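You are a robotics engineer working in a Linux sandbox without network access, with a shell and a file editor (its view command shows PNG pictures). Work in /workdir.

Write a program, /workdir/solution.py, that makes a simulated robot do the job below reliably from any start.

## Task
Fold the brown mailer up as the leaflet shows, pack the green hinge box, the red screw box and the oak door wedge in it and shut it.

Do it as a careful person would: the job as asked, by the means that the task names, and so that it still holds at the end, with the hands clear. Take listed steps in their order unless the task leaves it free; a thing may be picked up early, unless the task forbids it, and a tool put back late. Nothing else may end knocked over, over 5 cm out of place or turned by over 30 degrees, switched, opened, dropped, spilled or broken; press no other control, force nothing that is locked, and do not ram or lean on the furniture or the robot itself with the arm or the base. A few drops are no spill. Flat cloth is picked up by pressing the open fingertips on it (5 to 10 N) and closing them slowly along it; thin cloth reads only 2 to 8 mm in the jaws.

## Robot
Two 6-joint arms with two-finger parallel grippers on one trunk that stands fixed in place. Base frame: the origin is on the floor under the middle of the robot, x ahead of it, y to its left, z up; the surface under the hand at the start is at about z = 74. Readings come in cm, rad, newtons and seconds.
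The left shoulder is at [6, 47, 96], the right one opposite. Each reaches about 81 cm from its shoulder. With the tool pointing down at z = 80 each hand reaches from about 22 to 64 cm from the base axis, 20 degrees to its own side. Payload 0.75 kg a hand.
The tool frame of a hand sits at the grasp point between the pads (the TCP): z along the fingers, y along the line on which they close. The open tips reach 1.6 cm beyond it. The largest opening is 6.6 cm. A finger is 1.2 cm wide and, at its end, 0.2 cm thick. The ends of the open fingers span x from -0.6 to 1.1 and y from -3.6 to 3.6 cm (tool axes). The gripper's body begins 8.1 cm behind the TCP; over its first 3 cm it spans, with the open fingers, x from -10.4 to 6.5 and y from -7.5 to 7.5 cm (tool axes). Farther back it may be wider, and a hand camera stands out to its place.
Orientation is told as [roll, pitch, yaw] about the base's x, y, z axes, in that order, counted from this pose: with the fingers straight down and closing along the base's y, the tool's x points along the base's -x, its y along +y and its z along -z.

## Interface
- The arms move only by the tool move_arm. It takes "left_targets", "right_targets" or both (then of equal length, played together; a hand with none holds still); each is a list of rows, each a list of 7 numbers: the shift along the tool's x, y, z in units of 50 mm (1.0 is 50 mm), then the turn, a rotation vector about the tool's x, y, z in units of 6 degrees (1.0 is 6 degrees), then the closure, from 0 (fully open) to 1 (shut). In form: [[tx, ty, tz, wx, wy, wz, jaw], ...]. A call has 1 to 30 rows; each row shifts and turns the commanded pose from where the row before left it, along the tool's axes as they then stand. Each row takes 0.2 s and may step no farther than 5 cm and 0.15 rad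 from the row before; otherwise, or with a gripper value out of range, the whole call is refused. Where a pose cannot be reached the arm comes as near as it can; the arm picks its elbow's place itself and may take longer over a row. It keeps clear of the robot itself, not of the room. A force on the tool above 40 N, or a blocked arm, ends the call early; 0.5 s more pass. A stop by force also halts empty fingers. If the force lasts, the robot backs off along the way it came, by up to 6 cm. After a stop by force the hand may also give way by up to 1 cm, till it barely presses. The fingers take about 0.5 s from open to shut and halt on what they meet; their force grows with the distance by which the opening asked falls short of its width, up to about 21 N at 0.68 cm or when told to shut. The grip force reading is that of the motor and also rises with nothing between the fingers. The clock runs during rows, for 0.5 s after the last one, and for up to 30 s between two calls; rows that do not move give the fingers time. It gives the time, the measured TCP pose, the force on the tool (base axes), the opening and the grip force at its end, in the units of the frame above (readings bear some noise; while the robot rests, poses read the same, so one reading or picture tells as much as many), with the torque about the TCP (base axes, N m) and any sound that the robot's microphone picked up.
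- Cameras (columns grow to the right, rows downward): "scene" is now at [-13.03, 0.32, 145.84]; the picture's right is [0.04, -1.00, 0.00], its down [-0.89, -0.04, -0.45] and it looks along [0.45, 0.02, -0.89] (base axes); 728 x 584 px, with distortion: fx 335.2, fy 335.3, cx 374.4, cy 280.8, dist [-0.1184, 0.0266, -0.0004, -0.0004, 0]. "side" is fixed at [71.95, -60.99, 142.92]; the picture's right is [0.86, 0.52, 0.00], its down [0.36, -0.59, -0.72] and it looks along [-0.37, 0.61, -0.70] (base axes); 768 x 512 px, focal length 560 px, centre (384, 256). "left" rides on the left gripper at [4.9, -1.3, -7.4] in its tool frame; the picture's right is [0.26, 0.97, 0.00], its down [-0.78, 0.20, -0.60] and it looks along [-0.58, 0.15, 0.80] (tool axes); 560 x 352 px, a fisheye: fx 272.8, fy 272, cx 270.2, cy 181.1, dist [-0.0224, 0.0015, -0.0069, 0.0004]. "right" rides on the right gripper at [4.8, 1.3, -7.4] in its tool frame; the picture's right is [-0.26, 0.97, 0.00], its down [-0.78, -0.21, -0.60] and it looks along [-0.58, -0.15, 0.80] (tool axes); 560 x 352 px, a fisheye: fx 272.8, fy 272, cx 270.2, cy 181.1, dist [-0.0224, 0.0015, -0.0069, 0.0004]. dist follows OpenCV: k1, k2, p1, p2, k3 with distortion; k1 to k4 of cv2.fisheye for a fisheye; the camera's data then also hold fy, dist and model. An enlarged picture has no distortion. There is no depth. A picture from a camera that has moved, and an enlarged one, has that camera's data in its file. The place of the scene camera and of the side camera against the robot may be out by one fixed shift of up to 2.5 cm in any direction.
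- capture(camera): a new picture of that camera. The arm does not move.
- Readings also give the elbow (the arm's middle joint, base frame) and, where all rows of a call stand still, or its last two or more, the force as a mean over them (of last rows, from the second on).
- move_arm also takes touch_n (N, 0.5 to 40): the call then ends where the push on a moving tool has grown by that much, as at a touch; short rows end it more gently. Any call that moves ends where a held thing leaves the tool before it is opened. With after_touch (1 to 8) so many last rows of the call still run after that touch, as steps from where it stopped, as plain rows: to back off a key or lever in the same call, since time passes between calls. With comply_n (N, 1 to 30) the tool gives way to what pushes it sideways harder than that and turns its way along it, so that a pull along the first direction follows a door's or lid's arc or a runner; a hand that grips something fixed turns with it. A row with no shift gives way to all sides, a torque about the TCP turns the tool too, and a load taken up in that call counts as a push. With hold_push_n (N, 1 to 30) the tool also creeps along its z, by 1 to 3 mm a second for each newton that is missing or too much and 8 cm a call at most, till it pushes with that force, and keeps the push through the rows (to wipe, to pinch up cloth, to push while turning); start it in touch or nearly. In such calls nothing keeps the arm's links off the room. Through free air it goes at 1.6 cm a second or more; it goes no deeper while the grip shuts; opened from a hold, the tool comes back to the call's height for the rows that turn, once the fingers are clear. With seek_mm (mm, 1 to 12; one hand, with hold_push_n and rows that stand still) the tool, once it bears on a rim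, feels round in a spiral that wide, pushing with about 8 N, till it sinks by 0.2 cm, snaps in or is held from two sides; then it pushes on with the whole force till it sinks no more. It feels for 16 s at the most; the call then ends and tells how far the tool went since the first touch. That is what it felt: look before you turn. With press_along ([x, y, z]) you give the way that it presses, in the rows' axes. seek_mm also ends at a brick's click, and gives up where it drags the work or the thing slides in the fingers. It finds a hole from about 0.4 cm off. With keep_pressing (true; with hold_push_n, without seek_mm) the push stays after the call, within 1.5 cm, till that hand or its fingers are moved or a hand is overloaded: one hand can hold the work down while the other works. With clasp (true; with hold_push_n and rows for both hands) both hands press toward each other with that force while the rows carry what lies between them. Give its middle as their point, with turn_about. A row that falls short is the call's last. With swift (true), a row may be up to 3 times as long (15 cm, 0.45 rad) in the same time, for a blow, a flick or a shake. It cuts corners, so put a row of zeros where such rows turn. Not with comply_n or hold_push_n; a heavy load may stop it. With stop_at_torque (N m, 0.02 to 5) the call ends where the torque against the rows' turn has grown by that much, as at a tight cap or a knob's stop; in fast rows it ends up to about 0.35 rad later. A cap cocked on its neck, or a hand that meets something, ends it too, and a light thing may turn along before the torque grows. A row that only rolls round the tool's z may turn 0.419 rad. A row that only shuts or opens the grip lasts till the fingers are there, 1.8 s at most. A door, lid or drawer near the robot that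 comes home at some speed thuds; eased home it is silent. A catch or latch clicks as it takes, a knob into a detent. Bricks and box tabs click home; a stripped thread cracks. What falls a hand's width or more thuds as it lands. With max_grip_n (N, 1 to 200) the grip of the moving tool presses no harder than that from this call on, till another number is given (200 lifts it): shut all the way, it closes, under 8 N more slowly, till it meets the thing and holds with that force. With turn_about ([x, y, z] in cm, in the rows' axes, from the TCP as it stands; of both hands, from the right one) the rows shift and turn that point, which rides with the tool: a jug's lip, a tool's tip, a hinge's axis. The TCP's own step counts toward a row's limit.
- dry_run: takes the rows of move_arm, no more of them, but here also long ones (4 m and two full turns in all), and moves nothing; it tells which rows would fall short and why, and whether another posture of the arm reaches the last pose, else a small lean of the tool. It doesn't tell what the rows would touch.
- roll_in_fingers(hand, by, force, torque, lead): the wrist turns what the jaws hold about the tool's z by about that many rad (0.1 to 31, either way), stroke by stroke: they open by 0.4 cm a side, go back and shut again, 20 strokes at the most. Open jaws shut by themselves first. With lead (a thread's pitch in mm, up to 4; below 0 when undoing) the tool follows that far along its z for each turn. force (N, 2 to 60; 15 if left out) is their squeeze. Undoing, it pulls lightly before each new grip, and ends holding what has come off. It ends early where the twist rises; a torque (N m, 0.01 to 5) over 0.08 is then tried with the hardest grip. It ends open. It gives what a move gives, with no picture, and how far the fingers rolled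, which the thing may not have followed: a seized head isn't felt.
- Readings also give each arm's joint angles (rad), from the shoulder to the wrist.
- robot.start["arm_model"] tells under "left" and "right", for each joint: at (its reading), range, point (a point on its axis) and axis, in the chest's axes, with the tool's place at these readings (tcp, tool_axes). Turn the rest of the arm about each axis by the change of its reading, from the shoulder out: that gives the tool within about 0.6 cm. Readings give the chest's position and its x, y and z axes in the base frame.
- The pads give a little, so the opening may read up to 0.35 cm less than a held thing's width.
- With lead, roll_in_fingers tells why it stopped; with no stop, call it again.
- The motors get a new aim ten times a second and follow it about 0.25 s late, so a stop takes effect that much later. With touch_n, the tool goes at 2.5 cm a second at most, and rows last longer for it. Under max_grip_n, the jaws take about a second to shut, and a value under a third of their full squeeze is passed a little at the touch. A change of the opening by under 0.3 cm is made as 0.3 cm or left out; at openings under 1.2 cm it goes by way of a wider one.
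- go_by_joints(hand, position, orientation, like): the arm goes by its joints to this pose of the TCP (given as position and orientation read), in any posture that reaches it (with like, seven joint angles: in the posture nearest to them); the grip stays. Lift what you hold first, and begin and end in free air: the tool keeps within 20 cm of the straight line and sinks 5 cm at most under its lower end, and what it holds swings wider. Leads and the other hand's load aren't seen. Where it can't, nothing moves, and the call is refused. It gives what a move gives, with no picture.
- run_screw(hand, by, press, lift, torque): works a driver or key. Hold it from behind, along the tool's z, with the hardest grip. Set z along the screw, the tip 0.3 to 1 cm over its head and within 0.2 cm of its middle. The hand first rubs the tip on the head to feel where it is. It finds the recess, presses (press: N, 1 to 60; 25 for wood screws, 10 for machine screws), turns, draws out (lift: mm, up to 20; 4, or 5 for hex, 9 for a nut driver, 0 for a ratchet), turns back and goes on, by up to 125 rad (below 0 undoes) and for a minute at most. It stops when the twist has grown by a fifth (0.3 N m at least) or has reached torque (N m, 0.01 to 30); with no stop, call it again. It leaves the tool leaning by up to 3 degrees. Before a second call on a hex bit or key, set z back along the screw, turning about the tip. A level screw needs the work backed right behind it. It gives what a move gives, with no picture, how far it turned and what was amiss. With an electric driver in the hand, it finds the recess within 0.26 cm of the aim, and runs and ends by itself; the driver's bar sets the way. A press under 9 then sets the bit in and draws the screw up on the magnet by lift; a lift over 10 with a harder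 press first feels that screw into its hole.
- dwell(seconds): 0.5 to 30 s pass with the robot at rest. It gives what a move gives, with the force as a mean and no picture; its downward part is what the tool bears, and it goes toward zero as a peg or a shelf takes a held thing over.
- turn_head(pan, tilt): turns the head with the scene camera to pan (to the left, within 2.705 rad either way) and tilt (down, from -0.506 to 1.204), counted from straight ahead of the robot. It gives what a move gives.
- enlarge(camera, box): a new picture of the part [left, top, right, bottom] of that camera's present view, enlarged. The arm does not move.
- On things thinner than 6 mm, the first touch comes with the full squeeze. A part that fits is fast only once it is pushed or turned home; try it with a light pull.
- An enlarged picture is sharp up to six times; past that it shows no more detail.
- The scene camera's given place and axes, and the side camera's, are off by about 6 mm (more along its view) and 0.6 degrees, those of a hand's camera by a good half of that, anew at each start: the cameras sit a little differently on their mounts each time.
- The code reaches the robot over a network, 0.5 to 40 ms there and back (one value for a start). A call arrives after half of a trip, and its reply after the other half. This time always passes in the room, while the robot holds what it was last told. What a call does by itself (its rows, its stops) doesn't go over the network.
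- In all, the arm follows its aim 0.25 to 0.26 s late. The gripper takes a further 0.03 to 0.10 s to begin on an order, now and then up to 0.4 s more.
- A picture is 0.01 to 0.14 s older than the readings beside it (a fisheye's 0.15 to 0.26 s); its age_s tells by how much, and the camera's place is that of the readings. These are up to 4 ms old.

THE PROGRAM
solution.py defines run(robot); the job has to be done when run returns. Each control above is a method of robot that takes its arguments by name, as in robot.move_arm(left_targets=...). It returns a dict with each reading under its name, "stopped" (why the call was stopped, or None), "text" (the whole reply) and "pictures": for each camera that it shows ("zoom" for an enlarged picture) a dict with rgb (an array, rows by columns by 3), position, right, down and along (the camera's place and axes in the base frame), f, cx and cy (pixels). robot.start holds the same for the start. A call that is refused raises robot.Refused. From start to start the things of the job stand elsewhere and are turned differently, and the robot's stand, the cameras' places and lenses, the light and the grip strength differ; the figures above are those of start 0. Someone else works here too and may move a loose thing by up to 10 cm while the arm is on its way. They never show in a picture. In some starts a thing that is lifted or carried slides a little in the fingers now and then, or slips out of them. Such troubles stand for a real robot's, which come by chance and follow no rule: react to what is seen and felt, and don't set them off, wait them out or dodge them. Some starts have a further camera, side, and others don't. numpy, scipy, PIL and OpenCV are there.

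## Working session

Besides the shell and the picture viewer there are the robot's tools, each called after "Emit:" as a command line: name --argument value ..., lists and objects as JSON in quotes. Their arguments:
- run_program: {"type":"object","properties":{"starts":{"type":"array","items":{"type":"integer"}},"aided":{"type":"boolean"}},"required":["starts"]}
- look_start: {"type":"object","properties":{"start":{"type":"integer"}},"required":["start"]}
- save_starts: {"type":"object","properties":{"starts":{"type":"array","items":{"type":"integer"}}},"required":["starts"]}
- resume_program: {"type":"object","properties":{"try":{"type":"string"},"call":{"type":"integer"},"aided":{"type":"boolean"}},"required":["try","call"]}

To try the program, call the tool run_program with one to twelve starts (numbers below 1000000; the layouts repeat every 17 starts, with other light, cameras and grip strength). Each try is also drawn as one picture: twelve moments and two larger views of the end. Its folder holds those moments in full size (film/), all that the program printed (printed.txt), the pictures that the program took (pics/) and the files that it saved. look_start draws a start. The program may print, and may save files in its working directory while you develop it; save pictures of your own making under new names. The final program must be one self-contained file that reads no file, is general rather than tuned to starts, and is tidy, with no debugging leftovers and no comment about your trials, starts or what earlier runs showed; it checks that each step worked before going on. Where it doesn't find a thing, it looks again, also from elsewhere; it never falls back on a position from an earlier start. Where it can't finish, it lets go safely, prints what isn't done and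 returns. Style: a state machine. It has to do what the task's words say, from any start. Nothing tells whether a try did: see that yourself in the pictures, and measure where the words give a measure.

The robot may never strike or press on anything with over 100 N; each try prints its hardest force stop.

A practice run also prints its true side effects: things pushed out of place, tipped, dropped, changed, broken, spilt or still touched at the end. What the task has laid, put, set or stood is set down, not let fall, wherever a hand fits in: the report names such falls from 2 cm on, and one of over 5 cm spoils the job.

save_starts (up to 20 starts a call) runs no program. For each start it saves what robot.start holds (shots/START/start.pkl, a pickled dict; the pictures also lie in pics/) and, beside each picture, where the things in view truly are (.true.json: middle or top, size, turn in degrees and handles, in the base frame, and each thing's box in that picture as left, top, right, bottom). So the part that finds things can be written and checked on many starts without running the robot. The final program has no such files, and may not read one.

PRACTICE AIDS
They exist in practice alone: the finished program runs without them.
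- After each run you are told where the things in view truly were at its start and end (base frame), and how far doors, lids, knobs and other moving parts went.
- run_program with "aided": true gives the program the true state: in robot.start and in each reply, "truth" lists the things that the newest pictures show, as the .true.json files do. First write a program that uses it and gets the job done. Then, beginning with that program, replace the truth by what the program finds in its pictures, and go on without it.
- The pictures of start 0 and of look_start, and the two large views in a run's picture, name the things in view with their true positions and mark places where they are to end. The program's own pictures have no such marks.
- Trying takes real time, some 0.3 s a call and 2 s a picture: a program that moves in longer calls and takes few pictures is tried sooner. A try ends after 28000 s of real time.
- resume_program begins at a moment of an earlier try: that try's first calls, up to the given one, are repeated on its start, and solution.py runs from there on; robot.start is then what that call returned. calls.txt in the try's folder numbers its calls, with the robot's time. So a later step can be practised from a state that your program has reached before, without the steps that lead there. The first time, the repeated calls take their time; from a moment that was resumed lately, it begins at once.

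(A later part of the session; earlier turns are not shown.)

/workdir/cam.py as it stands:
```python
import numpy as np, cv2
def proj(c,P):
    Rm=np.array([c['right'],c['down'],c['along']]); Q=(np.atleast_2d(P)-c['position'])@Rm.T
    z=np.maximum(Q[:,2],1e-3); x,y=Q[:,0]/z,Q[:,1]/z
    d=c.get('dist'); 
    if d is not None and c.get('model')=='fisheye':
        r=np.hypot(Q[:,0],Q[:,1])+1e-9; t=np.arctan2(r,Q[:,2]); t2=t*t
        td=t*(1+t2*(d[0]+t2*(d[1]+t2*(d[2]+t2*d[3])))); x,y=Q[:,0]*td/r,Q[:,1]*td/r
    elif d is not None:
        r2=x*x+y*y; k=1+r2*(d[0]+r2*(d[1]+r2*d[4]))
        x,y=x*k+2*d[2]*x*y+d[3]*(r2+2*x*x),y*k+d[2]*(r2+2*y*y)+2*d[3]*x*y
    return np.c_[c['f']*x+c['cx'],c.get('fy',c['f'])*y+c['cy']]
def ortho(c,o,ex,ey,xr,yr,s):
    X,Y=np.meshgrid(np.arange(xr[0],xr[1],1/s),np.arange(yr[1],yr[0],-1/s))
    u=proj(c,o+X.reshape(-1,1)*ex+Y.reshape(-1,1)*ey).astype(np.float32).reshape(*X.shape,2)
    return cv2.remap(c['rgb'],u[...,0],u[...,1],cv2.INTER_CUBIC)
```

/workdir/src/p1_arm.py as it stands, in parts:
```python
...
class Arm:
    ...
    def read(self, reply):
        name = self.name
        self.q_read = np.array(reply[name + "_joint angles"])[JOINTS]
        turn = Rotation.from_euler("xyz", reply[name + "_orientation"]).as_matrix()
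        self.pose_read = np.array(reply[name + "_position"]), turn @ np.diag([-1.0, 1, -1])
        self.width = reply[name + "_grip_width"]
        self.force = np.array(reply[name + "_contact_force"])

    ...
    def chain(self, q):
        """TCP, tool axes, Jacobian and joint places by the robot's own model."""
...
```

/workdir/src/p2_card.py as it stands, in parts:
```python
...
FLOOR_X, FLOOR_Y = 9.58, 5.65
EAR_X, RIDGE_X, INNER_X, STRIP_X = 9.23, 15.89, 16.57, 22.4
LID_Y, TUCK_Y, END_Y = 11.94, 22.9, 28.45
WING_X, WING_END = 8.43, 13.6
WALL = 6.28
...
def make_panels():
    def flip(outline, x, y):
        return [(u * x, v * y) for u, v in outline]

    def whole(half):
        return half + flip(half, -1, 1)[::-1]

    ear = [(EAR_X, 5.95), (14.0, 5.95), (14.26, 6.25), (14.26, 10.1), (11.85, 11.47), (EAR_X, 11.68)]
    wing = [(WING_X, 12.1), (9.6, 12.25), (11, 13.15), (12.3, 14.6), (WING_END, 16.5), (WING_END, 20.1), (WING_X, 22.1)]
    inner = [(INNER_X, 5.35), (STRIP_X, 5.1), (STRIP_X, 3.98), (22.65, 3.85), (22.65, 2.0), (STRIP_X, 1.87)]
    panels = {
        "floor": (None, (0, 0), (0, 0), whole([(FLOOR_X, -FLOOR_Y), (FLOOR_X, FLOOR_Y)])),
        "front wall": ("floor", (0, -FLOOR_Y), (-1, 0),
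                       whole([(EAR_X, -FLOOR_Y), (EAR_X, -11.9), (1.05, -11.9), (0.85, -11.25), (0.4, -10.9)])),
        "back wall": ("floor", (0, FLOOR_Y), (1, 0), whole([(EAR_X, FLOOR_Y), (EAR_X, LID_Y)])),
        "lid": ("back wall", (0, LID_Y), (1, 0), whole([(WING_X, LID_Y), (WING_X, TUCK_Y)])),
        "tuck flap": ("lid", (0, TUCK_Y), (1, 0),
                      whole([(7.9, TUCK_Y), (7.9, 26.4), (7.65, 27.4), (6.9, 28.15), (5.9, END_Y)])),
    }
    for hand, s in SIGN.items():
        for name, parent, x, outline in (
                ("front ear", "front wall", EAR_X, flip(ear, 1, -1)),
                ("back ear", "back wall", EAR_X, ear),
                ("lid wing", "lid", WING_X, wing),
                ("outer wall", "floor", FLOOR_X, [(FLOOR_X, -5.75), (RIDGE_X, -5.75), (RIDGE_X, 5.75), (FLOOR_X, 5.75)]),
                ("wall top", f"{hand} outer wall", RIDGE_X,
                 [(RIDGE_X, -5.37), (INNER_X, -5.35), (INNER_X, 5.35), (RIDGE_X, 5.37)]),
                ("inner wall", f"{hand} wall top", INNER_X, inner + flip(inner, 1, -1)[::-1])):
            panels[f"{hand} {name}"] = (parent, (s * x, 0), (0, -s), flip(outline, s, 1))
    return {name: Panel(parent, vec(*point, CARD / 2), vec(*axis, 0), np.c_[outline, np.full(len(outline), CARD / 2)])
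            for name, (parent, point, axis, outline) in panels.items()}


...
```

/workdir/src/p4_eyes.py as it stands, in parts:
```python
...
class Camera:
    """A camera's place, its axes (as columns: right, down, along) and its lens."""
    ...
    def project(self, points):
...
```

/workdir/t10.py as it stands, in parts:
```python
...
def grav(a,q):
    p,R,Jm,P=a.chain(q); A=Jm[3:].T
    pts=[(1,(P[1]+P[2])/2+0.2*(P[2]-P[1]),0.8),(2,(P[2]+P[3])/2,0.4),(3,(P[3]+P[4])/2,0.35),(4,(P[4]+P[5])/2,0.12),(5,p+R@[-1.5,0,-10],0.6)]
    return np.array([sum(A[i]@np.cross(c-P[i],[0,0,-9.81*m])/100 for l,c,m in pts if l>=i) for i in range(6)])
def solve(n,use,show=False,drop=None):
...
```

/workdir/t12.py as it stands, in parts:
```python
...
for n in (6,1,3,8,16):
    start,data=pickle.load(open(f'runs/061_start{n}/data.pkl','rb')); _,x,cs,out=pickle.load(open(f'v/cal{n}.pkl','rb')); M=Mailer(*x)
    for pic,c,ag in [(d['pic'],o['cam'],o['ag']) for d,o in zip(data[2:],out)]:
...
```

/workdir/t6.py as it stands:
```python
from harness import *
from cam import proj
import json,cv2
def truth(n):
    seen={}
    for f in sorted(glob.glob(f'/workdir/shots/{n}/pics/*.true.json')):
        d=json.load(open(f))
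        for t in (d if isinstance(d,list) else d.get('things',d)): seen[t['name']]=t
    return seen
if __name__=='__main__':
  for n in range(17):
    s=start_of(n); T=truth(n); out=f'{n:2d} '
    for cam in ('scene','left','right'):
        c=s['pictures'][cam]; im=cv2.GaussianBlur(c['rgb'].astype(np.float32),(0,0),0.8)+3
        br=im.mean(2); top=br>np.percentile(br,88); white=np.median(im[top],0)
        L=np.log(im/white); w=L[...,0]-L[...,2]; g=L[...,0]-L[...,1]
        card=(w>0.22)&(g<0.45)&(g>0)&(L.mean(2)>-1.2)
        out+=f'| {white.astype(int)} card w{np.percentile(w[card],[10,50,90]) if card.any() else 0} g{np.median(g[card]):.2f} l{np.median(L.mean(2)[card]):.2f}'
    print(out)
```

```bash
cd /workdir && python3 - <<'E'
import re
s=open('src/p2_card.py').read()
s=s.replace("9.23, 15.89, 16.57, 22.4","9.23, 15.89, 16.57, 22.7").replace("11.94, 22.9, 28.45","11.94, 22.9, 28.8").replace("8.43, 13.6","8.43, 13.84")
s=s.replace("ear = [(EAR_X, 5.95), (14.0, 5.95), (14.26, 6.25), (14.26, 10.1), (11.85, 11.47), (EAR_X, 11.68)]","ear = [(EAR_X, 6.03), (14.2, 6.03), (14.47, 6.33), (14.47, 10.23), (12.0, 11.62), (EAR_X, 11.83)]")
s=s.replace("wing = [(WING_X, 12.1), (9.6, 12.25), (11, 13.15), (12.3, 14.6), (WING_END, 16.5), (WING_END, 20.1), (WING_X, 22.1)]","wing = [(WING_X, 12.26), (9.7, 12.45), (11.1, 13.35), (12.42, 14.82), (WING_END, 16.75), (WING_END, 20.36),\n            (WING_X, 22.42)]")
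s=s.replace("inner = [(INNER_X, 5.35), (STRIP_X, 5.1), (STRIP_X, 3.98), (22.65, 3.85), (22.65, 2.0), (STRIP_X, 1.87)]","inner = [(INNER_X, 5.42), (STRIP_X, 5.17), (STRIP_X, 4.03), (22.95, 3.9), (22.95, 2.03), (STRIP_X, 1.9)]")
s=s.replace("(EAR_X, -11.9), (1.05, -11.9), (0.85, -11.25), (0.4, -10.9)","(EAR_X, -12.05), (1.06, -12.05), (0.86, -11.4), (0.4, -11.04)")
s=s.replace("(7.9, TUCK_Y), (7.9, 26.4), (7.65, 27.4), (6.9, 28.15), (5.9, END_Y)","(8.0, TUCK_Y), (8.0, 26.75), (7.75, 27.75), (7.0, 28.5), (6.0, END_Y)")
s=s.replace("(FLOOR_X, -5.75), (RIDGE_X, -5.75), (RIDGE_X, 5.75), (FLOOR_X, 5.75)","(FLOOR_X, -5.83), (RIDGE_X, -5.83), (RIDGE_X, 5.83), (FLOOR_X, 5.83)")
s=s.replace("(RIDGE_X, -5.37), (INNER_X, -5.35), (INNER_X, 5.35), (RIDGE_X, 5.37)","(RIDGE_X, -5.43), (INNER_X, -5.42), (INNER_X, 5.42), (RIDGE_X, 5.43)")
open('src/p2_card.py','w').write(s)
E
(python3 t9.py 6 1 3 > v/o1.txt &  python3 t9.py 8 13 16 > v/o2.txt; wait); cat v/o1.txt v/o2.txt | cut -c1-400; python3 t10.py; python3 t11.py; python3 t12.py | tail -3
```

```text
6 [ 31.6   -5.7  -96.91] (294, 2) [-0.16 -0.43  0.01  0.25 -0.08  0.11] (581, 728, 3)
(216, 4)(92, 0)(113, 3)(115, 2)(210, 2)(221, 1)(245, 1)(142, 6)(259, 3)(167, 0)(126, 26)(145, 0)(197, 13)(93, 19)(138, 0)(79, 5)(242, 7)(291, 32)(253, 0)(145, 8)(197, 7)(119, 17)(116, 11)(93, 24)5.9691853523254395
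1 [51.49 -0.31 88.48] (317, 4) [-1.33 -0.89  0.53  0.49 -0.42  0.27] (581, 728, 3)
(226, 11)(107, 0)(75, 4)(120, 7)(200, 1)(230, 17)(242, 10)(121, 14)(189, 14)(86, 15)(81, 32)(87, 9)(210, 19)(119, 2)(76, 7)(114, 10)(190, 2)(223, 6)(253, 8)(112, 19)(190, 7)(80, 10)(97, 12)(107, 7)5.85237193107605
3 [ 31.42  -8.82 -69.35] (259, 2) [ 0.96  0.11 -0.51 -0.12  0.3  -0.1 ] (581, 728, 3)
(103, 22)(94, 7)(97, 22)(104, 1)(221, 3)(255, 31)(215, 8)(137, 17)(184, 25)(141, 8)(102, 17)(63, 29)(198, 9)(94, 11)(94, 15)(111, 0)(124, 62)(207, 10)(214, 3)(153, 2)(227, 5)(131, 0)(127, 9)(129, 22)5.811087369918823
8 [ 30.08 -17.84 -55.63] (261, 2) [ 0.01 -0.01  0.15  0.01  0.06  0.01] (581, 728, 3)
(201, 1)(50, 2)(83, 5)(119, 2)(212, 7)(217, 6)(235, 8)(183, 2)(147, 2)(134, 0)(118, 19)(91, 0)(208, 1)(106, 10)(97, 1)(95, 0)(195, 0)(244, 2)(216, 0)(77, 4)(220, 9)(135, 11)(89, 0)(112, 10)6.220906496047974
13 [42.03  1.86 33.41] (226, 15) [ 0.42  0.85  0.63 -0.45  0.43 -0.26] (581, 728, 3)
(27, 92)(64, 0)(107, 17)(105, 1)(126, 20)(221, 46)(186, 5)(107, 4)(142, 20)(139, 8)(88, 11)(87, 16)(70, 44)(67, 8)(61, 44)(64, 6)(175, 0)(208, 14)(168, 0)(111, 9)(89, 2)(83, 0)(116, 14)(62, 15)6.18228554725647
16 [ 27.22  -6.08 -86.78] (227, 1) [ 0.14 -0.61  0.3   0.35  0.18  0.18] (581, 728, 3)
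(146, 7)(92, 0)(83, 2)(85, 0)(223, 7)(240, 0)(203, 0)(102, 2)(178, 10)(142, 0)(118, 0)(73, 15)(170, 9)(73, 10)(97, 0)(90, 0)(236, 2)(242, 9)(198, 1)(119, 6)(151, 0)(113, 0)(97, 2)(95, 0)6.090160131454468
6 's' cost 52 rms [0.07 0.06 0.1  0.18 0.3  0.14] blank err [0.56 0.68 1.  ] dz -0.21 sc -0.01
6 'ts' cost 40 rms [0.05 0.07 0.1  0.19 0.28 0.13] blank err [0.6  0.64 0.95] dz -0.09 sc -0.37
6 'tgGs' cost 32 rms [0.05 0.07 0.1  0.18 0.29 0.08] blank err [0.63 0.73 1.  ] dz -0.11 sc -0.10
    off [ 0.59  0.03  0.22 -4.42 -0.14  1.82] mount [ 0.11 -0.08 -0.08 -0.1  -0.09 -0.01] sh [-0.01 -0.16  0.04] gain [ 0.14  0.11  0.09 -0.04  0.05  0.  ] f [-0.  0. -0.  0. -0.  0.]
    off [ 0.38  0.31 -0.53  0.94 -2.63  1.59] mount [ 0.09  0.03 -0.12 -0.06 -0.21  0.02] sh [-0.02  0.15 -0.03] gain [-0.15  0.27  0.34  0.15  0.14  0.06] f [-0.  0.  0. -0. -0.  0.]
1 's' cost 74 rms [0.08 0.05 0.17 0.26 0.48 0.16] blank err [0.46 0.17 0.68] dz -0.21 sc 0.17
1 'ts' cost 72 rms [0.08 0.05 0.17 0.23 0.48 0.15] blank err [0.47 0.15 0.65] dz -0.16 sc 0.01
1 'tgGs' cost 63 rms [0.07 0.07 0.16 0.21 0.44 0.15] blank err [0.44 0.2  0.67] dz -0.05 sc -0.24
    off [-0.21  0.23  0.21 -0.92 -0.71  0.74] mount [-0.12  0.2  -0.03 -0.32 -0.17 -0.06] sh [ 0.01 -0.17 -0.02] gain [-0.09 -0.38 -0.31  0.16  0.09  0.04] f [-0.  0.  0. -0.  0. -0.]
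    off [ 0.56  0.05  0.41 -1.21 -2.83  1.65] mount [ 0.05  0.36 -0.71  0.27  0.1  -0.04] sh [-0.01  0.17  0.03] gain [-0.13 -0.27 -0.14  0.09  0.05 -0.03] f [-0.  0.  0. -0. -0. -0.]
3 's' cost 58 rms [0.05 0.08 0.07 0.23 0.28 0.13] blank err [-0.02 -0.26 -0.08] dz -0.13 sc -0.04
3 'ts' cost 54 rms [0.04 0.08 0.07 0.22 0.27 0.12] blank err [ 0.02 -0.29 -0.14] dz -0.04 sc -0.29
3 'tgGs' cost 47 rms [0.05 0.09 0.06 0.22 0.28 0.1 ] blank err [ 0.03 -0.35 -0.14] dz -0.03 sc -0.55
    off [-0.74  0.07  0.04  2.36 -0.18  0.37] mount [-0.2   0.43  0.19  0.02 -0.37 -0.07] sh [ 0.03 -0.19 -0.01] gain [-0.4   0.03  0.01  0.17 -0.05  0.01] f [ 0. -0. -0.  0. -0. -0.]
    off [ 1.52  0.11 -0.1  -4.94  0.04 -5.9 ] mount [ 0.49  0.21 -0.49 -0.31 -0.23 -0.08] sh [-0.01  0.17  0.01] gain [ 0.02 -0.22 -0.17 -0.1  -0.21  0.01] f [-0.  0.  0.  0.  0.  0.]
8 's' cost 63 rms [0.08 0.11 0.09 0.4  0.27 0.23] blank err [-0.56  0.27  0.46] dz -0.10 sc -0.14
8 'ts' cost 56 rms [0.08 0.1  0.08 0.35 0.27 0.22] blank err [-0.51  0.26  0.4 ] dz -0.03 sc -0.44
8 'tgGs' cost 53 rms [0.08 0.1  0.08 0.32 0.26 0.22] blank err [-0.53  0.31  0.39] dz 0.01 sc -0.45
    off [ 0.85  0.17  0.14 -3.19  1.25  1.97] mount [ 0.03 -0.13 -0.03 -0.2  -0.37  0.  ] sh [-0.01 -0.21  0.1 ] gain [ 0.05 -0.18 -0.17 -0.02 -0.02 -0.01] f [ 0. -0.  0.  0.  0.  0.]
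    off [-0.87 -0.56  0.45  2.33  1.41 -1.32] mount [-0.43  0.2  -0.38 -0.03 -0.3  -0.09] sh [ 0.01  0.19 -0.11] gain [-0.08  0.19  0.11  0.1   0.11 -0.02] f [-0.  0.  0. -0. -0. -0.]
13 's' cost 69 rms [0.1  0.14 0.1  0.45 0.38 0.37] blank err [0.2  0.43 0.01] dz -0.07 sc -0.50
13 'ts' cost 59 rms [0.09 0.12 0.09 0.43 0.41 0.36] blank err [0.14 0.37 0.01] dz -0.16 sc 0.00
13 'tgGs' cost 49 rms [0.08 0.11 0.08 0.4  0.36 0.33] blank err [0.1  0.51 0.09] dz -0.08 sc -0.12
    off [-0.37 -0.36  0.95 -0.08 -1.38  0.24] mount [-0.02 -0.03 -0.27 -0.23 -0.2   0.  ] sh [ 0.01  0.31 -0.07] gain [ 0.16  0.15 -0.02  0.11 -0.09  0.03] f [ 0.  0.  0. -0. -0. -0.]
    off [-1.77 -0.2  -0.14  6.88 -1.25  0.13] mount [ 0.12  0.07 -0.1  -0.4  -0.31 -0.01] sh [ 0.01 -0.36  0.07] gain [-0.46 -0.1   0.03  0.12  0.17 -0.02] f [-0. -0. -0. -0.  0. -0.]
16 's' cost 59 rms [0.09 0.07 0.08 0.25 0.47 0.18] blank err [ 0.41 -0.22 -0.26] dz -0.05 sc -0.17
16 'ts' cost 56 rms [0.09 0.07 0.08 0.23 0.47 0.18] blank err [ 0.47 -0.2  -0.23] dz -0.01 sc -0.28
16 'tgGs' cost 50 rms [0.09 0.07 0.08 0.24 0.45 0.11] blank err [ 0.51 -0.22 -0.21] dz 0.03 sc -0.41
    off [ 0.7   0.14 -0.41 -0.53 -1.92 -4.71] mount [ 0.25  0.08 -0.3  -0.03 -0.15  0.02] sh [ 0.   -0.07 -0.06] gain [-0.18  0.04  0.08  0.13 -0.02 -0.  ] f [-0.  0. -0. -0. -0.  0.]
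    off [-0.63  0.09  0.32 -0.28 -0.94 -2.16] mount [ 0.03 -0.03 -0.07 -0.16 -0.53 -0.02] sh [0.03 0.04 0.06] gain [-0.32 -0.14 -0.08  0.19  0.03  0.01] f [-0.  0.  0. -0. -0.  0.]
((0.4, -11.04), (0.86, -11.4)) zoom -0.02 hand -0.03 44 top -0.03 bot -0.03
((0.86, -11.4), (1.06, -12.05)) zoom -0.06 hand -0.06 38 top -0.05 bot -0.07
((1.06, -12.05), (9.23, -12.05)) zoom -0.01 hand -0.01 472 top -0.01 bot -0.01
((6.0, 28.8), (6.0, 28.8)) zoom -0.02 hand -0.02 347 top -0.02 bot -0.02
((6.0, 28.8), (7.0, 28.5)) zoom -0.03 hand -0.04 45 top -0.03 bot -0.06
((7.0, 28.5), (7.75, 27.75)) zoom -0.06 hand -0.08 43 top -0.08 bot -0.07
((7.75, 27.75), (8.0, 26.75)) zoom -0.01 hand -0.03 74 top -0.03 bot -0.04
((8.0, 22.9), (8.0, 26.75)) zoom 0.02 hand 0.01 373 top 0.02 bot -0.01
((8.43, 11.94), (8.43, 22.9)) zoom 0.15 hand 0.11 48 top 0.11 bot 0.10
((8.43, 12.26), (9.7, 12.45)) zoom -0.02 hand -0.01 43 top -0.03 bot -0.00
((8.43, 22.42), (13.84, 20.36)) zoom 0.05 hand 0.02 590 top 0.01 bot 0.08
((8.43, 22.9), (8.43, 22.9)) zoom 0.21 hand 0.17 33 top 0.17 bot 0.06
((9.23, -11.83), (12.0, -11.62)) zoom 0.01 hand 0.02 166 top 0.02 bot 0.02
((9.23, 11.83), (12.0, 11.62)) zoom -0.01 hand -0.00 457 top -0.01 bot 0.00
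((9.58, -5.83), (15.89, -5.83)) zoom 0.01 hand 0.02 129 top 0.01 bot 0.02
((9.58, 5.83), (15.89, 5.83)) zoom -0.00 hand 0.01 196 top 0.01 bot 0.01
((9.7, 12.45), (11.1, 13.35)) zoom -0.04 hand -0.02 235 top -0.02 bot -0.01
((11.1, 13.35), (12.42, 14.82)) zoom 0.01 hand 0.01 282 top 0.01 bot 0.01
((12.0, -11.62), (14.47, -10.23)) zoom 0.02 hand -0.00 159 top 0.00 bot -0.00
((12.0, 11.62), (14.47, 10.23)) zoom -0.00 hand -0.01 472 top -0.01 bot 0.00
((12.42, 14.82), (13.84, 16.75)) zoom -0.01 hand -0.01 308 top -0.01 bot -0.01
((13.84, 16.75), (13.84, 20.36)) zoom 0.03 hand 0.01 371 top 0.01 bot 0.01
((14.47, -10.23), (14.47, -6.33)) zoom 0.03 hand -0.00 240 top 0.00 bot -0.00
((14.47, 6.33), (14.47, 10.23)) zoom 0.03 hand 0.01 490 top 0.00 bot 0.01
((15.89, -5.83), (15.89, 5.83)) zoom 0.10 hand 0.05 56 top 0.06 bot 0.04
((15.89, -5.43), (16.57, -5.42)) zoom -0.02 hand -0.01 39 top -0.01 bot -0.00
((15.89, 5.43), (16.57, 5.42)) zoom -0.02 hand -0.00 46 top -0.00 bot -0.00
((16.57, -5.42), (22.7, -5.17)) zoom -0.03 hand -0.01 457 top -0.01 bot -0.01
((16.57, 5.42), (22.7, 5.17)) zoom -0.04 hand -0.01 813 top -0.02 bot -0.01
((22.7, -5.17), (22.7, -4.03)) zoom -0.04 hand -0.01 56 top -0.01 bot -0.01
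((22.7, -1.9), (22.7, 1.9)) zoom -0.04 hand -0.01 279 top -0.01 bot -0.00
((22.7, 4.03), (22.7, 5.17)) zoom -0.03 hand -0.01 70 top -0.01 bot -0.00
((22.95, -3.9), (22.95, -2.03)) zoom -0.01 hand 0.03 118 top 0.05 bot 0.02
((22.95, 2.03), (22.95, 3.9)) zoom -0.00 hand 0.03 155 top 0.03 bot 0.03
[(-22.5, 0.069), (-16.55, 0.026), (-15.75, 0.021), (-9.5, 0.047), (0.5, 0.008), (9.6, 0.035), (15.9, 0.022), (16.5, 0.024), (21.45, 0.009), (22.7, 0.076)]
[(-21.1, 0.015), (-13.6, 0.038), (-12.95, 0.016), (-8.35, 0.035), (-6.6, 0.008), (-5.85, 0.008), (-4.3, 0.008), (-0.5, 0.011), (5.6, 0.013), (8.5, 0.037), (13.65, 0.037)]
[(28.5, 0.069), (22.95, 0.034), (11.95, 0.032), (5.7, 0.033), (-5.7, 0.035), (-11.75, 0.039)]
```

```bash
cd /workdir
cat > t13.py <<'E'
from harness import *
from t10 import grav
for n in (6,1,3,8,13,16):
    start,data=pickle.load(open(f'runs/061_start{n}/data.pkl','rb'))
    for h in HANDS:
        a=Arm(h,start); D=[d for d in data if d.get('h')==h]
        E=np.array([d['q']-d['qw'] for d in D])*1000; E0=np.array([d['q0']-d['qw'] for d in D])*1000
        T=np.array([a.chain(d['q'])[0]-a.chain(d['qw'])[0] for d in D])
        print(n,h[0],'mean',E.mean(0).round(0),'sd',E.std(0).round(0),'early sd',E0.std(0).round(0),'tip',T.mean(0),T.std(0))
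        if n==6 and h==LEFT:
            for d,e in zip(D,E): print('   ',d['q'],e.round(0),(1000*(a.solve(Way(*d['cmd'],0,0),d['q'])-d['qw'])).round(0),grav(a,d['q']))
E
python3 t13.py
```

```text
6 l mean [ 1.  4. -5.  0.  4.  1.] sd [ 3.  7.  8.  9.  6. 10.] early sd [ 3.  6.  6. 10.  5. 11.] tip [-0.01 -0.03 -0.09] [0.08 0.15 0.16]
    [ 1.33  0.77  0.95 -0.    1.44  1.07] [  2.  13. -20.  -4.  19.   1.] [ 3. 12. -9.  1.  4.  7.] [ 0.    8.38  3.37  0.08  0.03 -0.  ]
    [0.95 0.84 1.11 0.28 1.41 1.67] [  2.  12. -10.  -3.   4.   9.] [-3. 12.  9.  4. -4.  7.] [ 0.    8.23  2.98 -0.09 -0.15 -0.02]
    [0.66 0.68 1.58 0.87 0.99 1.96] [ 3.  6. -3.  0.  1.  5.] [ -3. -12.   9.   4.  -4.   7.] [ 0.    7.26  2.61 -0.29 -0.19 -0.04]
    [ 0.7   0.52  2.05  2.44  0.45 -0.33] [ -3.  -2.   2. -19.   0.  25.] [  3. -12.   9.   4.  -4.  -7.] [ 0.    6.32  2.32 -0.06 -0.43  0.05]
    [ 0.44  0.73  1.59  0.74  1.52 -0.94] [ 0.  7. -7.  7.  6. -5.] [-3. 12. -9. -4.  4. -7.] [ 0.    7.1   2.22 -0.36 -0.4   0.07]
    [ 0.44  0.46  2.19  1.19  1.08 -1.02] [  6.   0.   1.  18.  -3. -12.] [ -3. -12.   9.   4.  -4.  -7.] [ 0.    5.35  1.64 -0.26 -0.42  0.07]
    [ 0.65  0.05  2.36  0.53  0.58 -1.35] [  1.  -8.   3.   7.  -2. -11.] [  3. -12.   9.  -4.  -4.  -7.] [ 0.    3.91  2.45 -0.16  0.07 -0.  ]
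    [ 1.04  0.77  1.24 -0.01  0.79 -2.35] [ 1.  3. -1. -6.  9.  8.] [ 3. 12. -9. -4.  4. -7.] [ 0.    8.21  3.21 -0.05  0.16 -0.02]
    [ 1.5   0.21  2.16 -1.48  0.75 -1.78] [-1. -7. 10. -9. -2.  8.] [  3. -12.   9.  -4.  -4.   7.] [ 0.    4.99  2.56  0.31 -0.3   0.05]
    [ 1.16  0.93  1.18 -1.16  0.97 -2.08] [-5.  5. -7.  8.  3. -9.] [-3. 12. -9.  4.  4. -7.] [ 0.    8.52  3.03  0.41 -0.17  0.05]
    [ 1.09  0.91  1.11 -0.79  0.93 -0.84] [ 0. 10. -9.  3.  0. -1.] [ -3. -12.  -9.   4.  -4.   7.] [ 0.    8.7   3.26  0.27  0.07 -0.04]
    [ 1.17  0.9   1.13 -0.54  1.59 -0.02] [  1.  10. -15.   2.  12.  -4.] [ 3. 12. -9.  4.  4.  7.] [ 0.    8.25  2.85  0.3  -0.23 -0.04]
6 r mean [-1.  2. -4. -3.  3. -0.] sd [5. 5. 7. 9. 4. 9.] early sd [6. 4. 6. 9. 3. 9.] tip [0.18 0.01 0.  ] [0.17 0.21 0.14]
1 l mean [ 0.  3. -1.  3.  2. -1.] sd [3. 4. 5. 7. 3. 8.] early sd [3. 4. 4. 9. 3. 9.] tip [-0.07 -0.04 -0.13] [0.12 0.14 0.16]
1 r mean [-1.  8. -5. -3.  1.  0.] sd [4. 5. 5. 7. 4. 7.] early sd [4. 5. 5. 5. 4. 6.] tip [ 0.12 -0.06 -0.27] [0.1  0.15 0.2 ]
3 l mean [ 1.  7. -5.  5.  3. -5.] sd [3. 5. 7. 7. 3. 8.] early sd [3. 4. 5. 7. 4. 8.] tip [-0.04 -0.07 -0.21] [0.13 0.14 0.22]
3 r mean [-1.  4. -4. -2.  2. -0.] sd [6. 5. 4. 8. 5. 7.] early sd [6. 5. 4. 8. 3. 7.] tip [ 0.15  0.   -0.08] [0.11 0.16 0.17]
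8 l mean [ 0.  5. -1.  3.  1. -2.] sd [ 2.  3.  6. 10.  4. 12.] early sd [ 3.  3.  5.  9.  4. 11.] tip [-0.03 -0.03 -0.18] [0.09 0.15 0.16]
8 r mean [-4.  9. -3. -9.  1.  2.] sd [5. 7. 5. 6. 5. 7.] early sd [5. 6. 5. 5. 4. 7.] tip [ 0.23 -0.24 -0.35] [0.17 0.13 0.25]
13 l mean [ 1.  4. -3.  4.  2. -4.] sd [ 4.  3.  4. 12.  6. 13.] early sd [ 5.  2.  4. 11.  6. 12.] tip [ 0.09 -0.14 -0.01] [0.12 0.18 0.09]
13 r mean [ 0.  8. -5. -5.  2. -0.] sd [2. 7. 6. 5. 7. 3.] early sd [2. 6. 4. 4. 6. 4.] tip [ 0.08 -0.06 -0.31] [0.11 0.11 0.21]
16 l mean [ 2.  4. -3.  6.  1. -2.] sd [ 3.  6.  5.  8.  5. 10.] early sd [ 4.  6.  5.  9.  5. 10.] tip [-0.09 -0.11 -0.11] [0.1  0.17 0.22]
16 r mean [-1.  4. -1. -5.  1.  2.] sd [ 4.  6.  5. 11.  4. 11.] early sd [ 4.  6.  6. 10.  4. 11.] tip [ 0.12 -0.06 -0.12] [0.1  0.19 0.21]
```

```bash
cd /workdir && cat cam.py && cat > t14.py <<'E'
from harness import *
from t6 import truth
import cv2
print(list(truth(0)))
ims=[]
for n in (6,1,3,8,13,16):
    start,data=pickle.load(open(f'runs/061_start{n}/data.pkl','rb')); _,x,cs,out=pickle.load(open(f'v/cal{n}.pkl','rb'))
    pic=data[0]['pic']; cam=Camera(pic,*cs); s=4.5
    Y,X=np.meshgrid(np.arange(60,-66,-1/s),np.arange(100,15,-1/s)); u=cam.project(np.c_[X.ravel(),Y.ravel(),np.full(X.size,74)]).astype(np.float32).reshape(*X.shape,2)
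    im=cv2.remap(pic['rgb'],u[...,0],u[...,1],1)[...,::-1].copy()
    for xx in range(20,100,10): cv2.putText(im,'-%d'%xx,(0,int((100-xx)*s)+4),0,0.4,(0,0,255))
    ims.append(im)
cv2.imwrite('v/a.png',np.vstack([np.hstack(ims[i:i+3]) for i in (0,3)]))
E
python3 t14.py
```

```text
import numpy as np, cv2
def proj(c,P):
    Rm=np.array([c['right'],c['down'],c['along']]); Q=(np.atleast_2d(P)-c['position'])@Rm.T
    z=np.maximum(Q[:,2],1e-3); x,y=Q[:,0]/z,Q[:,1]/z
    d=c.get('dist'); 
    if d is not None and c.get('model')=='fisheye':
        r=np.hypot(Q[:,0],Q[:,1])+1e-9; t=np.arctan2(r,Q[:,2]); t2=t*t
        td=t*(1+t2*(d[0]+t2*(d[1]+t2*(d[2]+t2*d[3])))); x,y=Q[:,0]*td/r,Q[:,1]*td/r
    elif d is not None:
        r2=x*x+y*y; k=1+r2*(d[0]+r2*(d[1]+r2*d[4]))
        x,y=x*k+2*d[2]*x*y+d[3]*(r2+2*x*x),y*k+d[2]*(r2+2*y*y)+2*d[3]*x*y
    return np.c_[c['f']*x+c['cx'],c.get('fy',c['f'])*y+c['cy']]
def ortho(c,o,ex,ey,xr,yr,s):
    X,Y=np.meshgrid(np.arange(xr[0],xr[1],1/s),np.arange(yr[1],yr[0],-1/s))
    u=proj(c,o+X.reshape(-1,1)*ex+Y.reshape(-1,1)*ey).astype(np.float32).reshape(*X.shape,2)
    return cv2.remap(c['rgb'],u[...,0],u[...,1],cv2.INTER_CUBIC)
['brown mailer', 'green hinge box', 'brown mailer inside', 'red screw box', 'oak door wedge', 'brown mailer left outer wall', 'brown mailer left wall top', 'brown mailer left front ear', 'brown mailer left inner wall', 'brown mailer left back ear', 'brown mailer right lid wing', 'brown mailer front wall', 'brown mailer right back ear', 'brown mailer back wall', 'brown mailer right inner wall', 'brown mailer left lid wing']
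```

View /workdir/v/a.png

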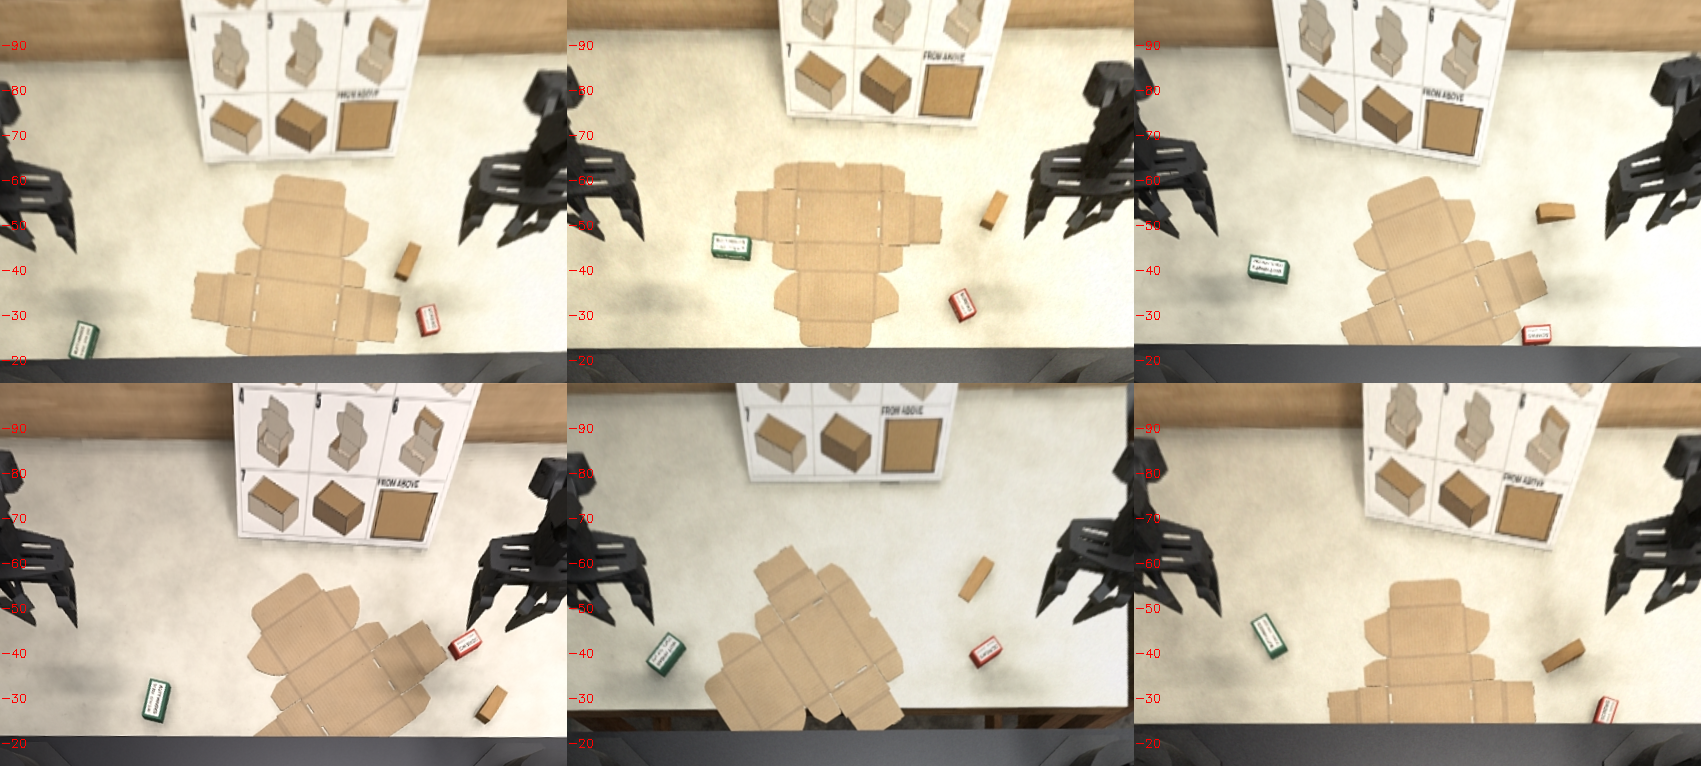

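```bash
cd /workdir && for r in 020 046 047 056 058 059; do echo "== $r"; cut -c1-210 runs/${r}_start6/printed.txt | grep -v '^ *!' | grep -v want | grep -E '\||\*' | head -16; done
```

```text
== 020
edge [13.35 17.87  0.06] F[-17.16  -2.76   1.9 ] w6.6  |[32.9, 0.4, 74.2] -89 t0
30 [13.13 17.81  1.29] F[-9.45  2.49 -2.3 ] w6.6 lW=14 |[32.9, 0.4, 74.2] -89 t0
60 [12.1  17.82  3.25] F[-10.69  -9.59   3.6 ] w6.6 lW=38 |[32.9, 0.3, 74.2] -89 t0
off [14.54 17.83  7.35] F[ 5.55  7.69 -2.2 ] w6.6 lW=14 |[32.9, 0.3, 74.2] -89 t0
under [10.76 15.76  0.54] F[-4.38 -3.81  1.5 ] w5.0 lW=24 |[32.9, 0.3, 74.2] -89 t0
pinch [10.   15.16  1.58] F[1.41 0.67 4.  ] w0.2 lW=37 |[32.9, 0.3, 74.2] -89 t0
held [ 9.94 15.14  1.6 ] F[1.31 0.47 4.4 ] w0.2 lW=37 |[32.8, 0.4, 74.1] -89 t0
30 [10.47 13.3   5.76] F[ 4.3   4.92 -6.9 ] w0.2 B=23 lW=29 lid=5 rFE=2 rO=2 |[32.6, 0.5, 74.4] -88 t2
60 [10.76  9.75  9.16] F[ 3.11  5.34 -7.5 ] w0.2 B=52 lW=19 lid=6 rFE=2 rO=2 |[32.4, 0.6, 74.5] -87 t2
90 [10.94  5.3  10.31] F[ 1.57  3.67 -6.  ] w0.2 B=80 lW=10 lid=8 rFE=2 rO=2 |[32.3, 0.6, 74.5] -86 t2
105 [11.26  3.46 10.1 ] F[-0.88  6.02 -4.2 ] w0.2 B=86 lW=6 lid=15 rFE=2 rO=2 |[32.0, 0.7, 74.4] -85 t1
back [10.74 10.09  8.39] F[-3.31 -5.43 -0.1 ] w0.2 B=52 lW=22 lid=3 |[32.6, 0.5, 74.2] -88 t0
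== 046
[86. 40.] [7.99 0.26 9.75] F[ 4.06 -3.16  1.  ] w5.3 B~82 F~84 lBE=90 lFE=90 lI=23 lO=90 lT=5 lW=16 lid~5 rBE=90 rFE=90 rI=21 rO=90 rT=6 |[39.7, 1.6, 74.1] -89 t0
[88. 70.] [6.8  0.25 8.32] F[ 2.08 -1.73  2.3 ] w4.2 B~82 F~84 lBE=94 lFE=96 lI=40 lO=91 lT=21 lW=16 lid~5 rBE=94 rFE=96 rI=35 rO=91 rT=24 |[39.7, 1.6, 74.1] -89 t0
[88. 95.] [7.14 0.3  6.23] F[ 3.37 -1.85  3.4 ] w3.3 B~82 F~84 lBE=89 lFE=89 lI=50 lO=86 lT=58 lW=16 lid~5 rBE=91 rFE=88 rI=37 rO=84 rT=71 |[39.7, 1.6, 74.1] -89 t0
[ 88. 115.] [6.94 0.09 5.14] F[-1.48  1.12  4.1 ] w3.3 B~82 F~84 lBE=89 lFE=89 lI=66 lO=87 lT=71 lW~16 lid~5 rBE=89 rFE=89 rI=66 rO=87 rT=69 |[39.7, 1.6, 74.1] -89 t0
[ 88. 135.] [ 7.25 -0.21  3.67] F[-1.4   0.02  3.3 ] w2.8 B~82 F~84 lBE=89 lFE=89 lI=71 lO=89 lT=86 lW=16 lid~5 rBE=89 rFE=89 rI=70 rO=89 rT=86 |[39.7, 1.5, 74.1] -89 t0
[ 89. 165.] [ 7.75 -0.23  2.75] F[ 3.16 -2.94  8.5 ] w1.8 B~82 F=84 lBE=89 lFE=89 lI=80 lO=89 lT=86 lW~16 lid~5 rBE=89 rFE=89 rI=82 rO=89 rT=84 |[39.7, 1.5, 74.1] -89 t0
[ 90. 180.] [8.66 0.03 2.02] F[ 1.48 -1.42  9.7 ] w0.9 B~82 F=84 lBE=90 lFE=90 lI=109 lO=90 lT=70 lW~16 lid~5 rBE=90 rFE=90 rI=102 rO=90 rT=79 |[39.8, 1.5, 74.1] -90 t0
squeeze [ 8.64 -0.01  2.03] F[ 1.66 -2.82 10.8 ] w0.8 B~82 F=84 lBE=90 lFE=90 lI=110 lO=90 lT=70 lW~16 lid~5 rBE=90 rFE=90 rI=101 rO=90 rT=79 |[39.8, 1.5, 74.1] -90 t0
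dwelt [ 8.64 -0.01  2.03] F[ 1.66 -2.82 10.8 ] w0.8 B~82 F=84 lBE=90 lFE=90 lI=110 lO=90 lT=70 lW~16 lid~5 rBE=90 rFE=90 rI=101 rO=90 rT=79 |[39.8, 1.5, 74.1] -90 t0
open [7.53 0.25 2.3 ] F[ 0.1 -0.3 -3.9] w3.0 B~82 F=84 lBE=89 lFE=89 lI=92 lO=88 lT=67 lW~16 lid~5 rBE=90 rFE=90 rI=101 rO=90 rT=78 |[40.1, 2.4, 74.4] -90 t1
== 047
(2, 1.3, 0) [9.02 0.02 1.99] F[-0.1  0.4 -3. ] w1.3 B~82 F=84 lBE=90 lFE=90 lI=108 lO=90 lT=70 lW~16 lid~5 rBE=90 rFE=90 rI=100 rO=90 rT=79 |[40.0, 1.5, 74.1] -90 t0
(3, 1.3, 0) [8.99 0.05 3.11] F[ 0.8  -0.61 -3.8 ] w1.3 B~82 F=84 lBE=90 lFE=90 lI=107 lO=90 lT=70 lW~16 lid~5 rBE=90 rFE=90 rI=100 rO=90 rT=79 |[39.8, 1.7, 74.9] -90 t6
(3, 0.9, 0) [9.06 0.22 3.24] F[ 3.6   0.57 -2.5 ] w0.9 B~82 F=84 lBE=90 lFE=90 lI=110 lO=90 lT=70 lW~16 lid~5 rBE=90 rFE=90 rI=102 rO=90 rT=79 |[39.7, 1.5, 74.8] -90 t7
   * 270 heard click, click
   * TEXT ['heard: click, click']
(1, 0.9, 8) [ 8.99 -0.61  0.56] F[3.91 0.97 7.9 ] w1.0 B~82 F=84 lBE=90 lFE=90 lI=108 lO=90 lT=72 lW~16 lid~5 rBE=90 rFE=90 rI=100 rO=90 rT=80 |[39.7, 1.4, 74.1] -90 t0
(1, 0.7, 8) [ 8.95 -0.6   0.6 ] F[ 1.7  -0.61 10.8 ] w0.8 B~82 F=86 lBE=90 lFE=90 lI=107 lO=90 lT=73 lW~16 lid~5 rBE=90 rFE=90 rI=100 rO=90 rT=80 |[39.7, 1.4, 74.1] -90 t0
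(1, 0.0, 16) [ 8.96 -0.6   0.59] F[ 4.72  2.97 17.6 ] w0.8 B~82 F=86 lBE=90 lFE=90 lI=107 lO=90 lT=73 lW~16 lid~5 rBE=90 rFE=90 rI=100 rO=90 rT=80 |[39.7, 1.4, 74.1] -90 t0
(1, 1.3, 0) [9.07 0.03 0.99] F[ 0.29 -1.3  -3.1 ] w1.4 B~82 F=87 lBE=90 lFE=90 lI=106 lO=90 lT=73 lW~16 lid~5 rBE=90 rFE=90 rI=100 rO=90 rT=80 |[39.9, 1.5, 74.1] -90 t0
(2, 3, 0) [9.11 0.08 2.02] F[ 1.9   0.29 -3.6 ] w3.0 B~82 F~87 lBE=90 lFE=90 lI=106 lO=90 lT=73 lW=16 lid~5 rBE=90 rFE=90 rI=100 rO=90 rT=80 |[39.9, 1.5, 74.1] -90 t0
(9, 3, 0) [ 9.22 -0.    9.02] F[ 0.3  0.6 -2.9] w3.0 B~82 F~87 lBE~90 lFE=90 lI=106 lO=90 lT=73 lW=16 lid~5 rBE=90 rFE=90 rI=100 rO=90 rT=80 |[39.9, 1.5, 74.1] -90 t0
press 0 [8.71 0.14 7.09] F[-4.29 -3.71  4.2 ] w0.0 B~82 F~87 lBE=90 lFE=90 lI=101 lO=90 lT=78 lW=16 lid~5 rBE~90 rFE=90 rI=100 rO=90 rT=80 |[40.0, 1.4, 74.1] -90 t0
   * 287 heard click, click
   * TEXT ['heard: click, click']
press 5 [8.72 0.13 6.96] F[ 3.69  2.21 11.2 ] w0.0 B~82 F~87 lBE=90 lFE=90 lI=98 lO=90 lT=81 lW=16 lid~5 rBE~90 rFE=90 rI=100 rO=90 rT=80 |[40.0, 1.4, 74.2] -90 t0
press 10 [8.82 0.12 6.93] F[ 3.29  2.21 15.9 ] w0.0 B~82 F~87 lBE=90 lFE=90 lI=96 lO=90 lT=83 lW=16 lid~5 rBE~90 rFE=90 rI=100 rO=90 rT=80 |[40.0, 1.4, 74.3] -90 t1
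== 056
down [ 8.35 -1.53  8.09] F[ 2.4 -0.3  3.5] w0.2 B~89 F~89 lI=92 lT=88 lW=91 lid=53 rI=87 rT=92 rW=91 |[37.0, -1.0, 74.2] -90 t0
open [ 8.52 -1.23  9.36] F[-4.   0.6 -3.6] w2.2 B~89 F~89 lI=92 lT=88 lW=87 lid=37 rI=87 rT=92 rW=87 |[36.9, -1.0, 74.1] -90 t0
wings in  B~89 F~89 lI=92 lT=88 lW=87 lid~37 rI=87 rT=92 rW=87 |[36.9, -1.0, 74.1] -90 t0
pre  B=91 F~89 lI~92 lT=88 lW=87 lid=37 rI=87 rT=92 rW=87 |[36.9, -1.0, 74.1] -90 t0
hold [9.03 2.17 6.53] F[-1.7  3.2 19.8] w3.5 B=91 F=89 lI~92 lT=88 lW=87 lid=37 rI=87 rT=92 rW=87 |[36.9, -0.9, 74.2] -90 t0
rolled [ 6.18 -3.57 12.71] F[-3.8 -5.8  2.9] w0.2 B~91 F~90 TK=96 lI=92 lT=87 lW=88 lid=41 rI=87 rT=92 rW=88 |[37.0, -0.9, 74.3] -90 t1
tuck  B~90 F~90 TK~47 lI=92 lT=87 lW=87 lid=38 rI=87 rT=92 rW=87 |[37.0, -0.9, 74.1] -90 t0
backed [0.72 6.64 4.09] F[-5.   6.6 -4. ] w0.0 B=90 F=90 TK=47 lI=92 lT~87 lW~87 lid=38 rI=87 rT=92 rW=87 |[37.0, -0.9, 74.1] -90 t0
(138, 60, 85, 0, 1) [-1.43 -6.51 13.58] F[5.6 0.1 6. ] w4.2 B=90 F=90 TK=55 lI~92 lT~87 lW=88 lid=46 rI=87 rT=92 rW=88 |[37.0, -1.2, 74.2] -90 t0
(140, 90, 75, 0, 4) [-1.98 -6.51 12.15] F[ 3.8 -7.3 11.5] w4.4 B=90 F=90 TK=57 lI~92 lT~87 lW=88 lid=52 rI=87 rT=92 rW=88 |[37.3, -1.7, 74.3] -89 t2
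(142, 116, 65, 0, 6) [-2.28 -4.64 12.01] F[  3.1 -10.7  13.1] w3.7 B=90 F=90 TK=71 lI~92 lT~87 lW=88 lid=52 rI=87 rT=92 rW=88 |[37.6, -2.0, 74.6] -89 t4
(153, 116, 60, 0, 6) [-2.45 -5.71  9.73] F[ -0.3 -12.8  12.6] w3.9 B=90 F=90 TK=63 lI~92 lT~87 lW=88 lid=63 rI=87 rT=92 rW=88 |[38.2, -2.2, 74.4] -90 t2
(163, 110, 55, 0, 4) [-2.13 -6.18  6.78] F[ -0.  -10.2   7.4] w4.3 B=90 F=90 TK=55 lI~92 lT~87 lW=89 lid=76 rI=87 rT=92 rW=89 |[39.0, -2.3, 74.3] -93 t2
in  B=90 F=90 TK=55 lI~92 lT~87 lW=88 lid=60 rI=87 rT=92 rW=88 |[39.8, -1.4, 74.1] -97 t0
== 058
hold [8.95 2.76 6.57] F[-1.1  4.3 19.1] w3.4 B=91 F=89 lI~92 lT=88 lW=87 lid=37 rI=87 rT=92 rW=87 |[36.9, -1.0, 74.2] -90 t0
tuck  B=90 F=90 TK=47 lI~92 lT=88 lW=87 lid=38 rI=87 rT=92 rW=87 |[37.0, -1.1, 74.2] -90 t0
(134, 62, 57, 1.8, 2) [ 1.13 -5.3  13.06] F[-0.29 -0.9   2.7 ] w5.0 B=90 F=90 TK=72 lI~92 lT=87 lW=88 lid=41 rI=87 rT=92 rW=88 |[36.9, -1.1, 74.1] -90 t0
(138, 85, 55, 1.2, 3) [ 1.1  -4.62 11.59] F[ 1.3  -0.49  4.3 ] w4.6 B=90 F=90 TK=94 lI~92 lT=87 lW=88 lid=42 rI=87 rT=92 rW=88 |[36.9, -1.1, 74.1] -90 t0
(141, 114, 54, -0.1, 4, 1) [ 1.11 -3.75 10.22] F[-0.48 -2.7   4.7 ] w3.3 B=90 F=90 TK=114 lI~92 lT=87 lW=88 lid=50 rI=87 rT=92 rW=88 |[36.9, -1.1, 74.1] -90 t0
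(151, 114, 46, -0.1, 4, 2) [ 1.12 -4.05  8.52] F[ 0.91 -1.59  5.3 ] w3.3 B=90 F=90 TK=117 lI~92 lT=87 lW=88 lid=59 rI=87 rT=92 rW=88 |[36.9, -1.1, 74.1] -90 t0
(159, 112, 40, -0.1, 4, 2) [ 1.09 -4.26  7.26] F[ 0.22 -2.8   4.3 ] w3.4 B~90 F=90 TK=117 lI=92 lT=87 lW=88 lid=67 rI=87 rT=92 rW=88 |[36.9, -1.1, 74.1] -90 t0
in  B=91 F=89 TK=104 lI~92 lT=87 lW=88 lid=65 rI=87 rT=92 rW=88 |[36.9, -1.1, 74.1] -90 t0
== 059
(168, 3) [ 1.17 -3.05  8.3 ] F[1.28 2.01 4.  ] w0.0 B~91 F=89 TK=100 lI~92 lT=87 lW=89 lid=77 rI=87 rT=92 rW=89 |[36.9, -1.1, 74.1] -90 t0
(180, 5) [ 1.42 -3.4   6.08] F[1.99 1.81 7.1 ] w0.0 B~91 F=89 TK=88 lI~92 lT=87 lW=89 lid=91 rI=87 rT=92 rW=89 |[36.9, -1.1, 74.1] -90 t0
(183, 7) [ 1.44 -3.43  6.03] F[-1.11  1.39 14.2 ] w0.0 B~91 F=89 TK=88 lI~92 lT=87 lW=89 lid=91 rI=87 rT=92 rW=89 |[36.9, -1.1, 74.1] -90 t0
dwelt [ 1.44 -3.43  6.03] F[-1.01  1.09 16.1 ] w0.0 B=91 F=89 TK=88 lI=92 lT=87 lW=89 lid=91 rI~87 rT=92 rW~89 |[36.9, -1.1, 74.1] -90 t0
off [ 1.06 -3.48 10.24] F[-0.8  -0.21 -2.5 ] w0.0 B~91 F=89 TK=88 lI=92 lT=87 lW=89 lid=91 rI=87 rT=92 rW=89 |[36.9, -1.1, 74.1] -90 t0
later  B~91 F=89 TK~88 lI=92 lT=87 lW=89 lid=91 rI=87 rT=92 rW=89 |[36.9, -1.1, 74.1] -90 t0
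```

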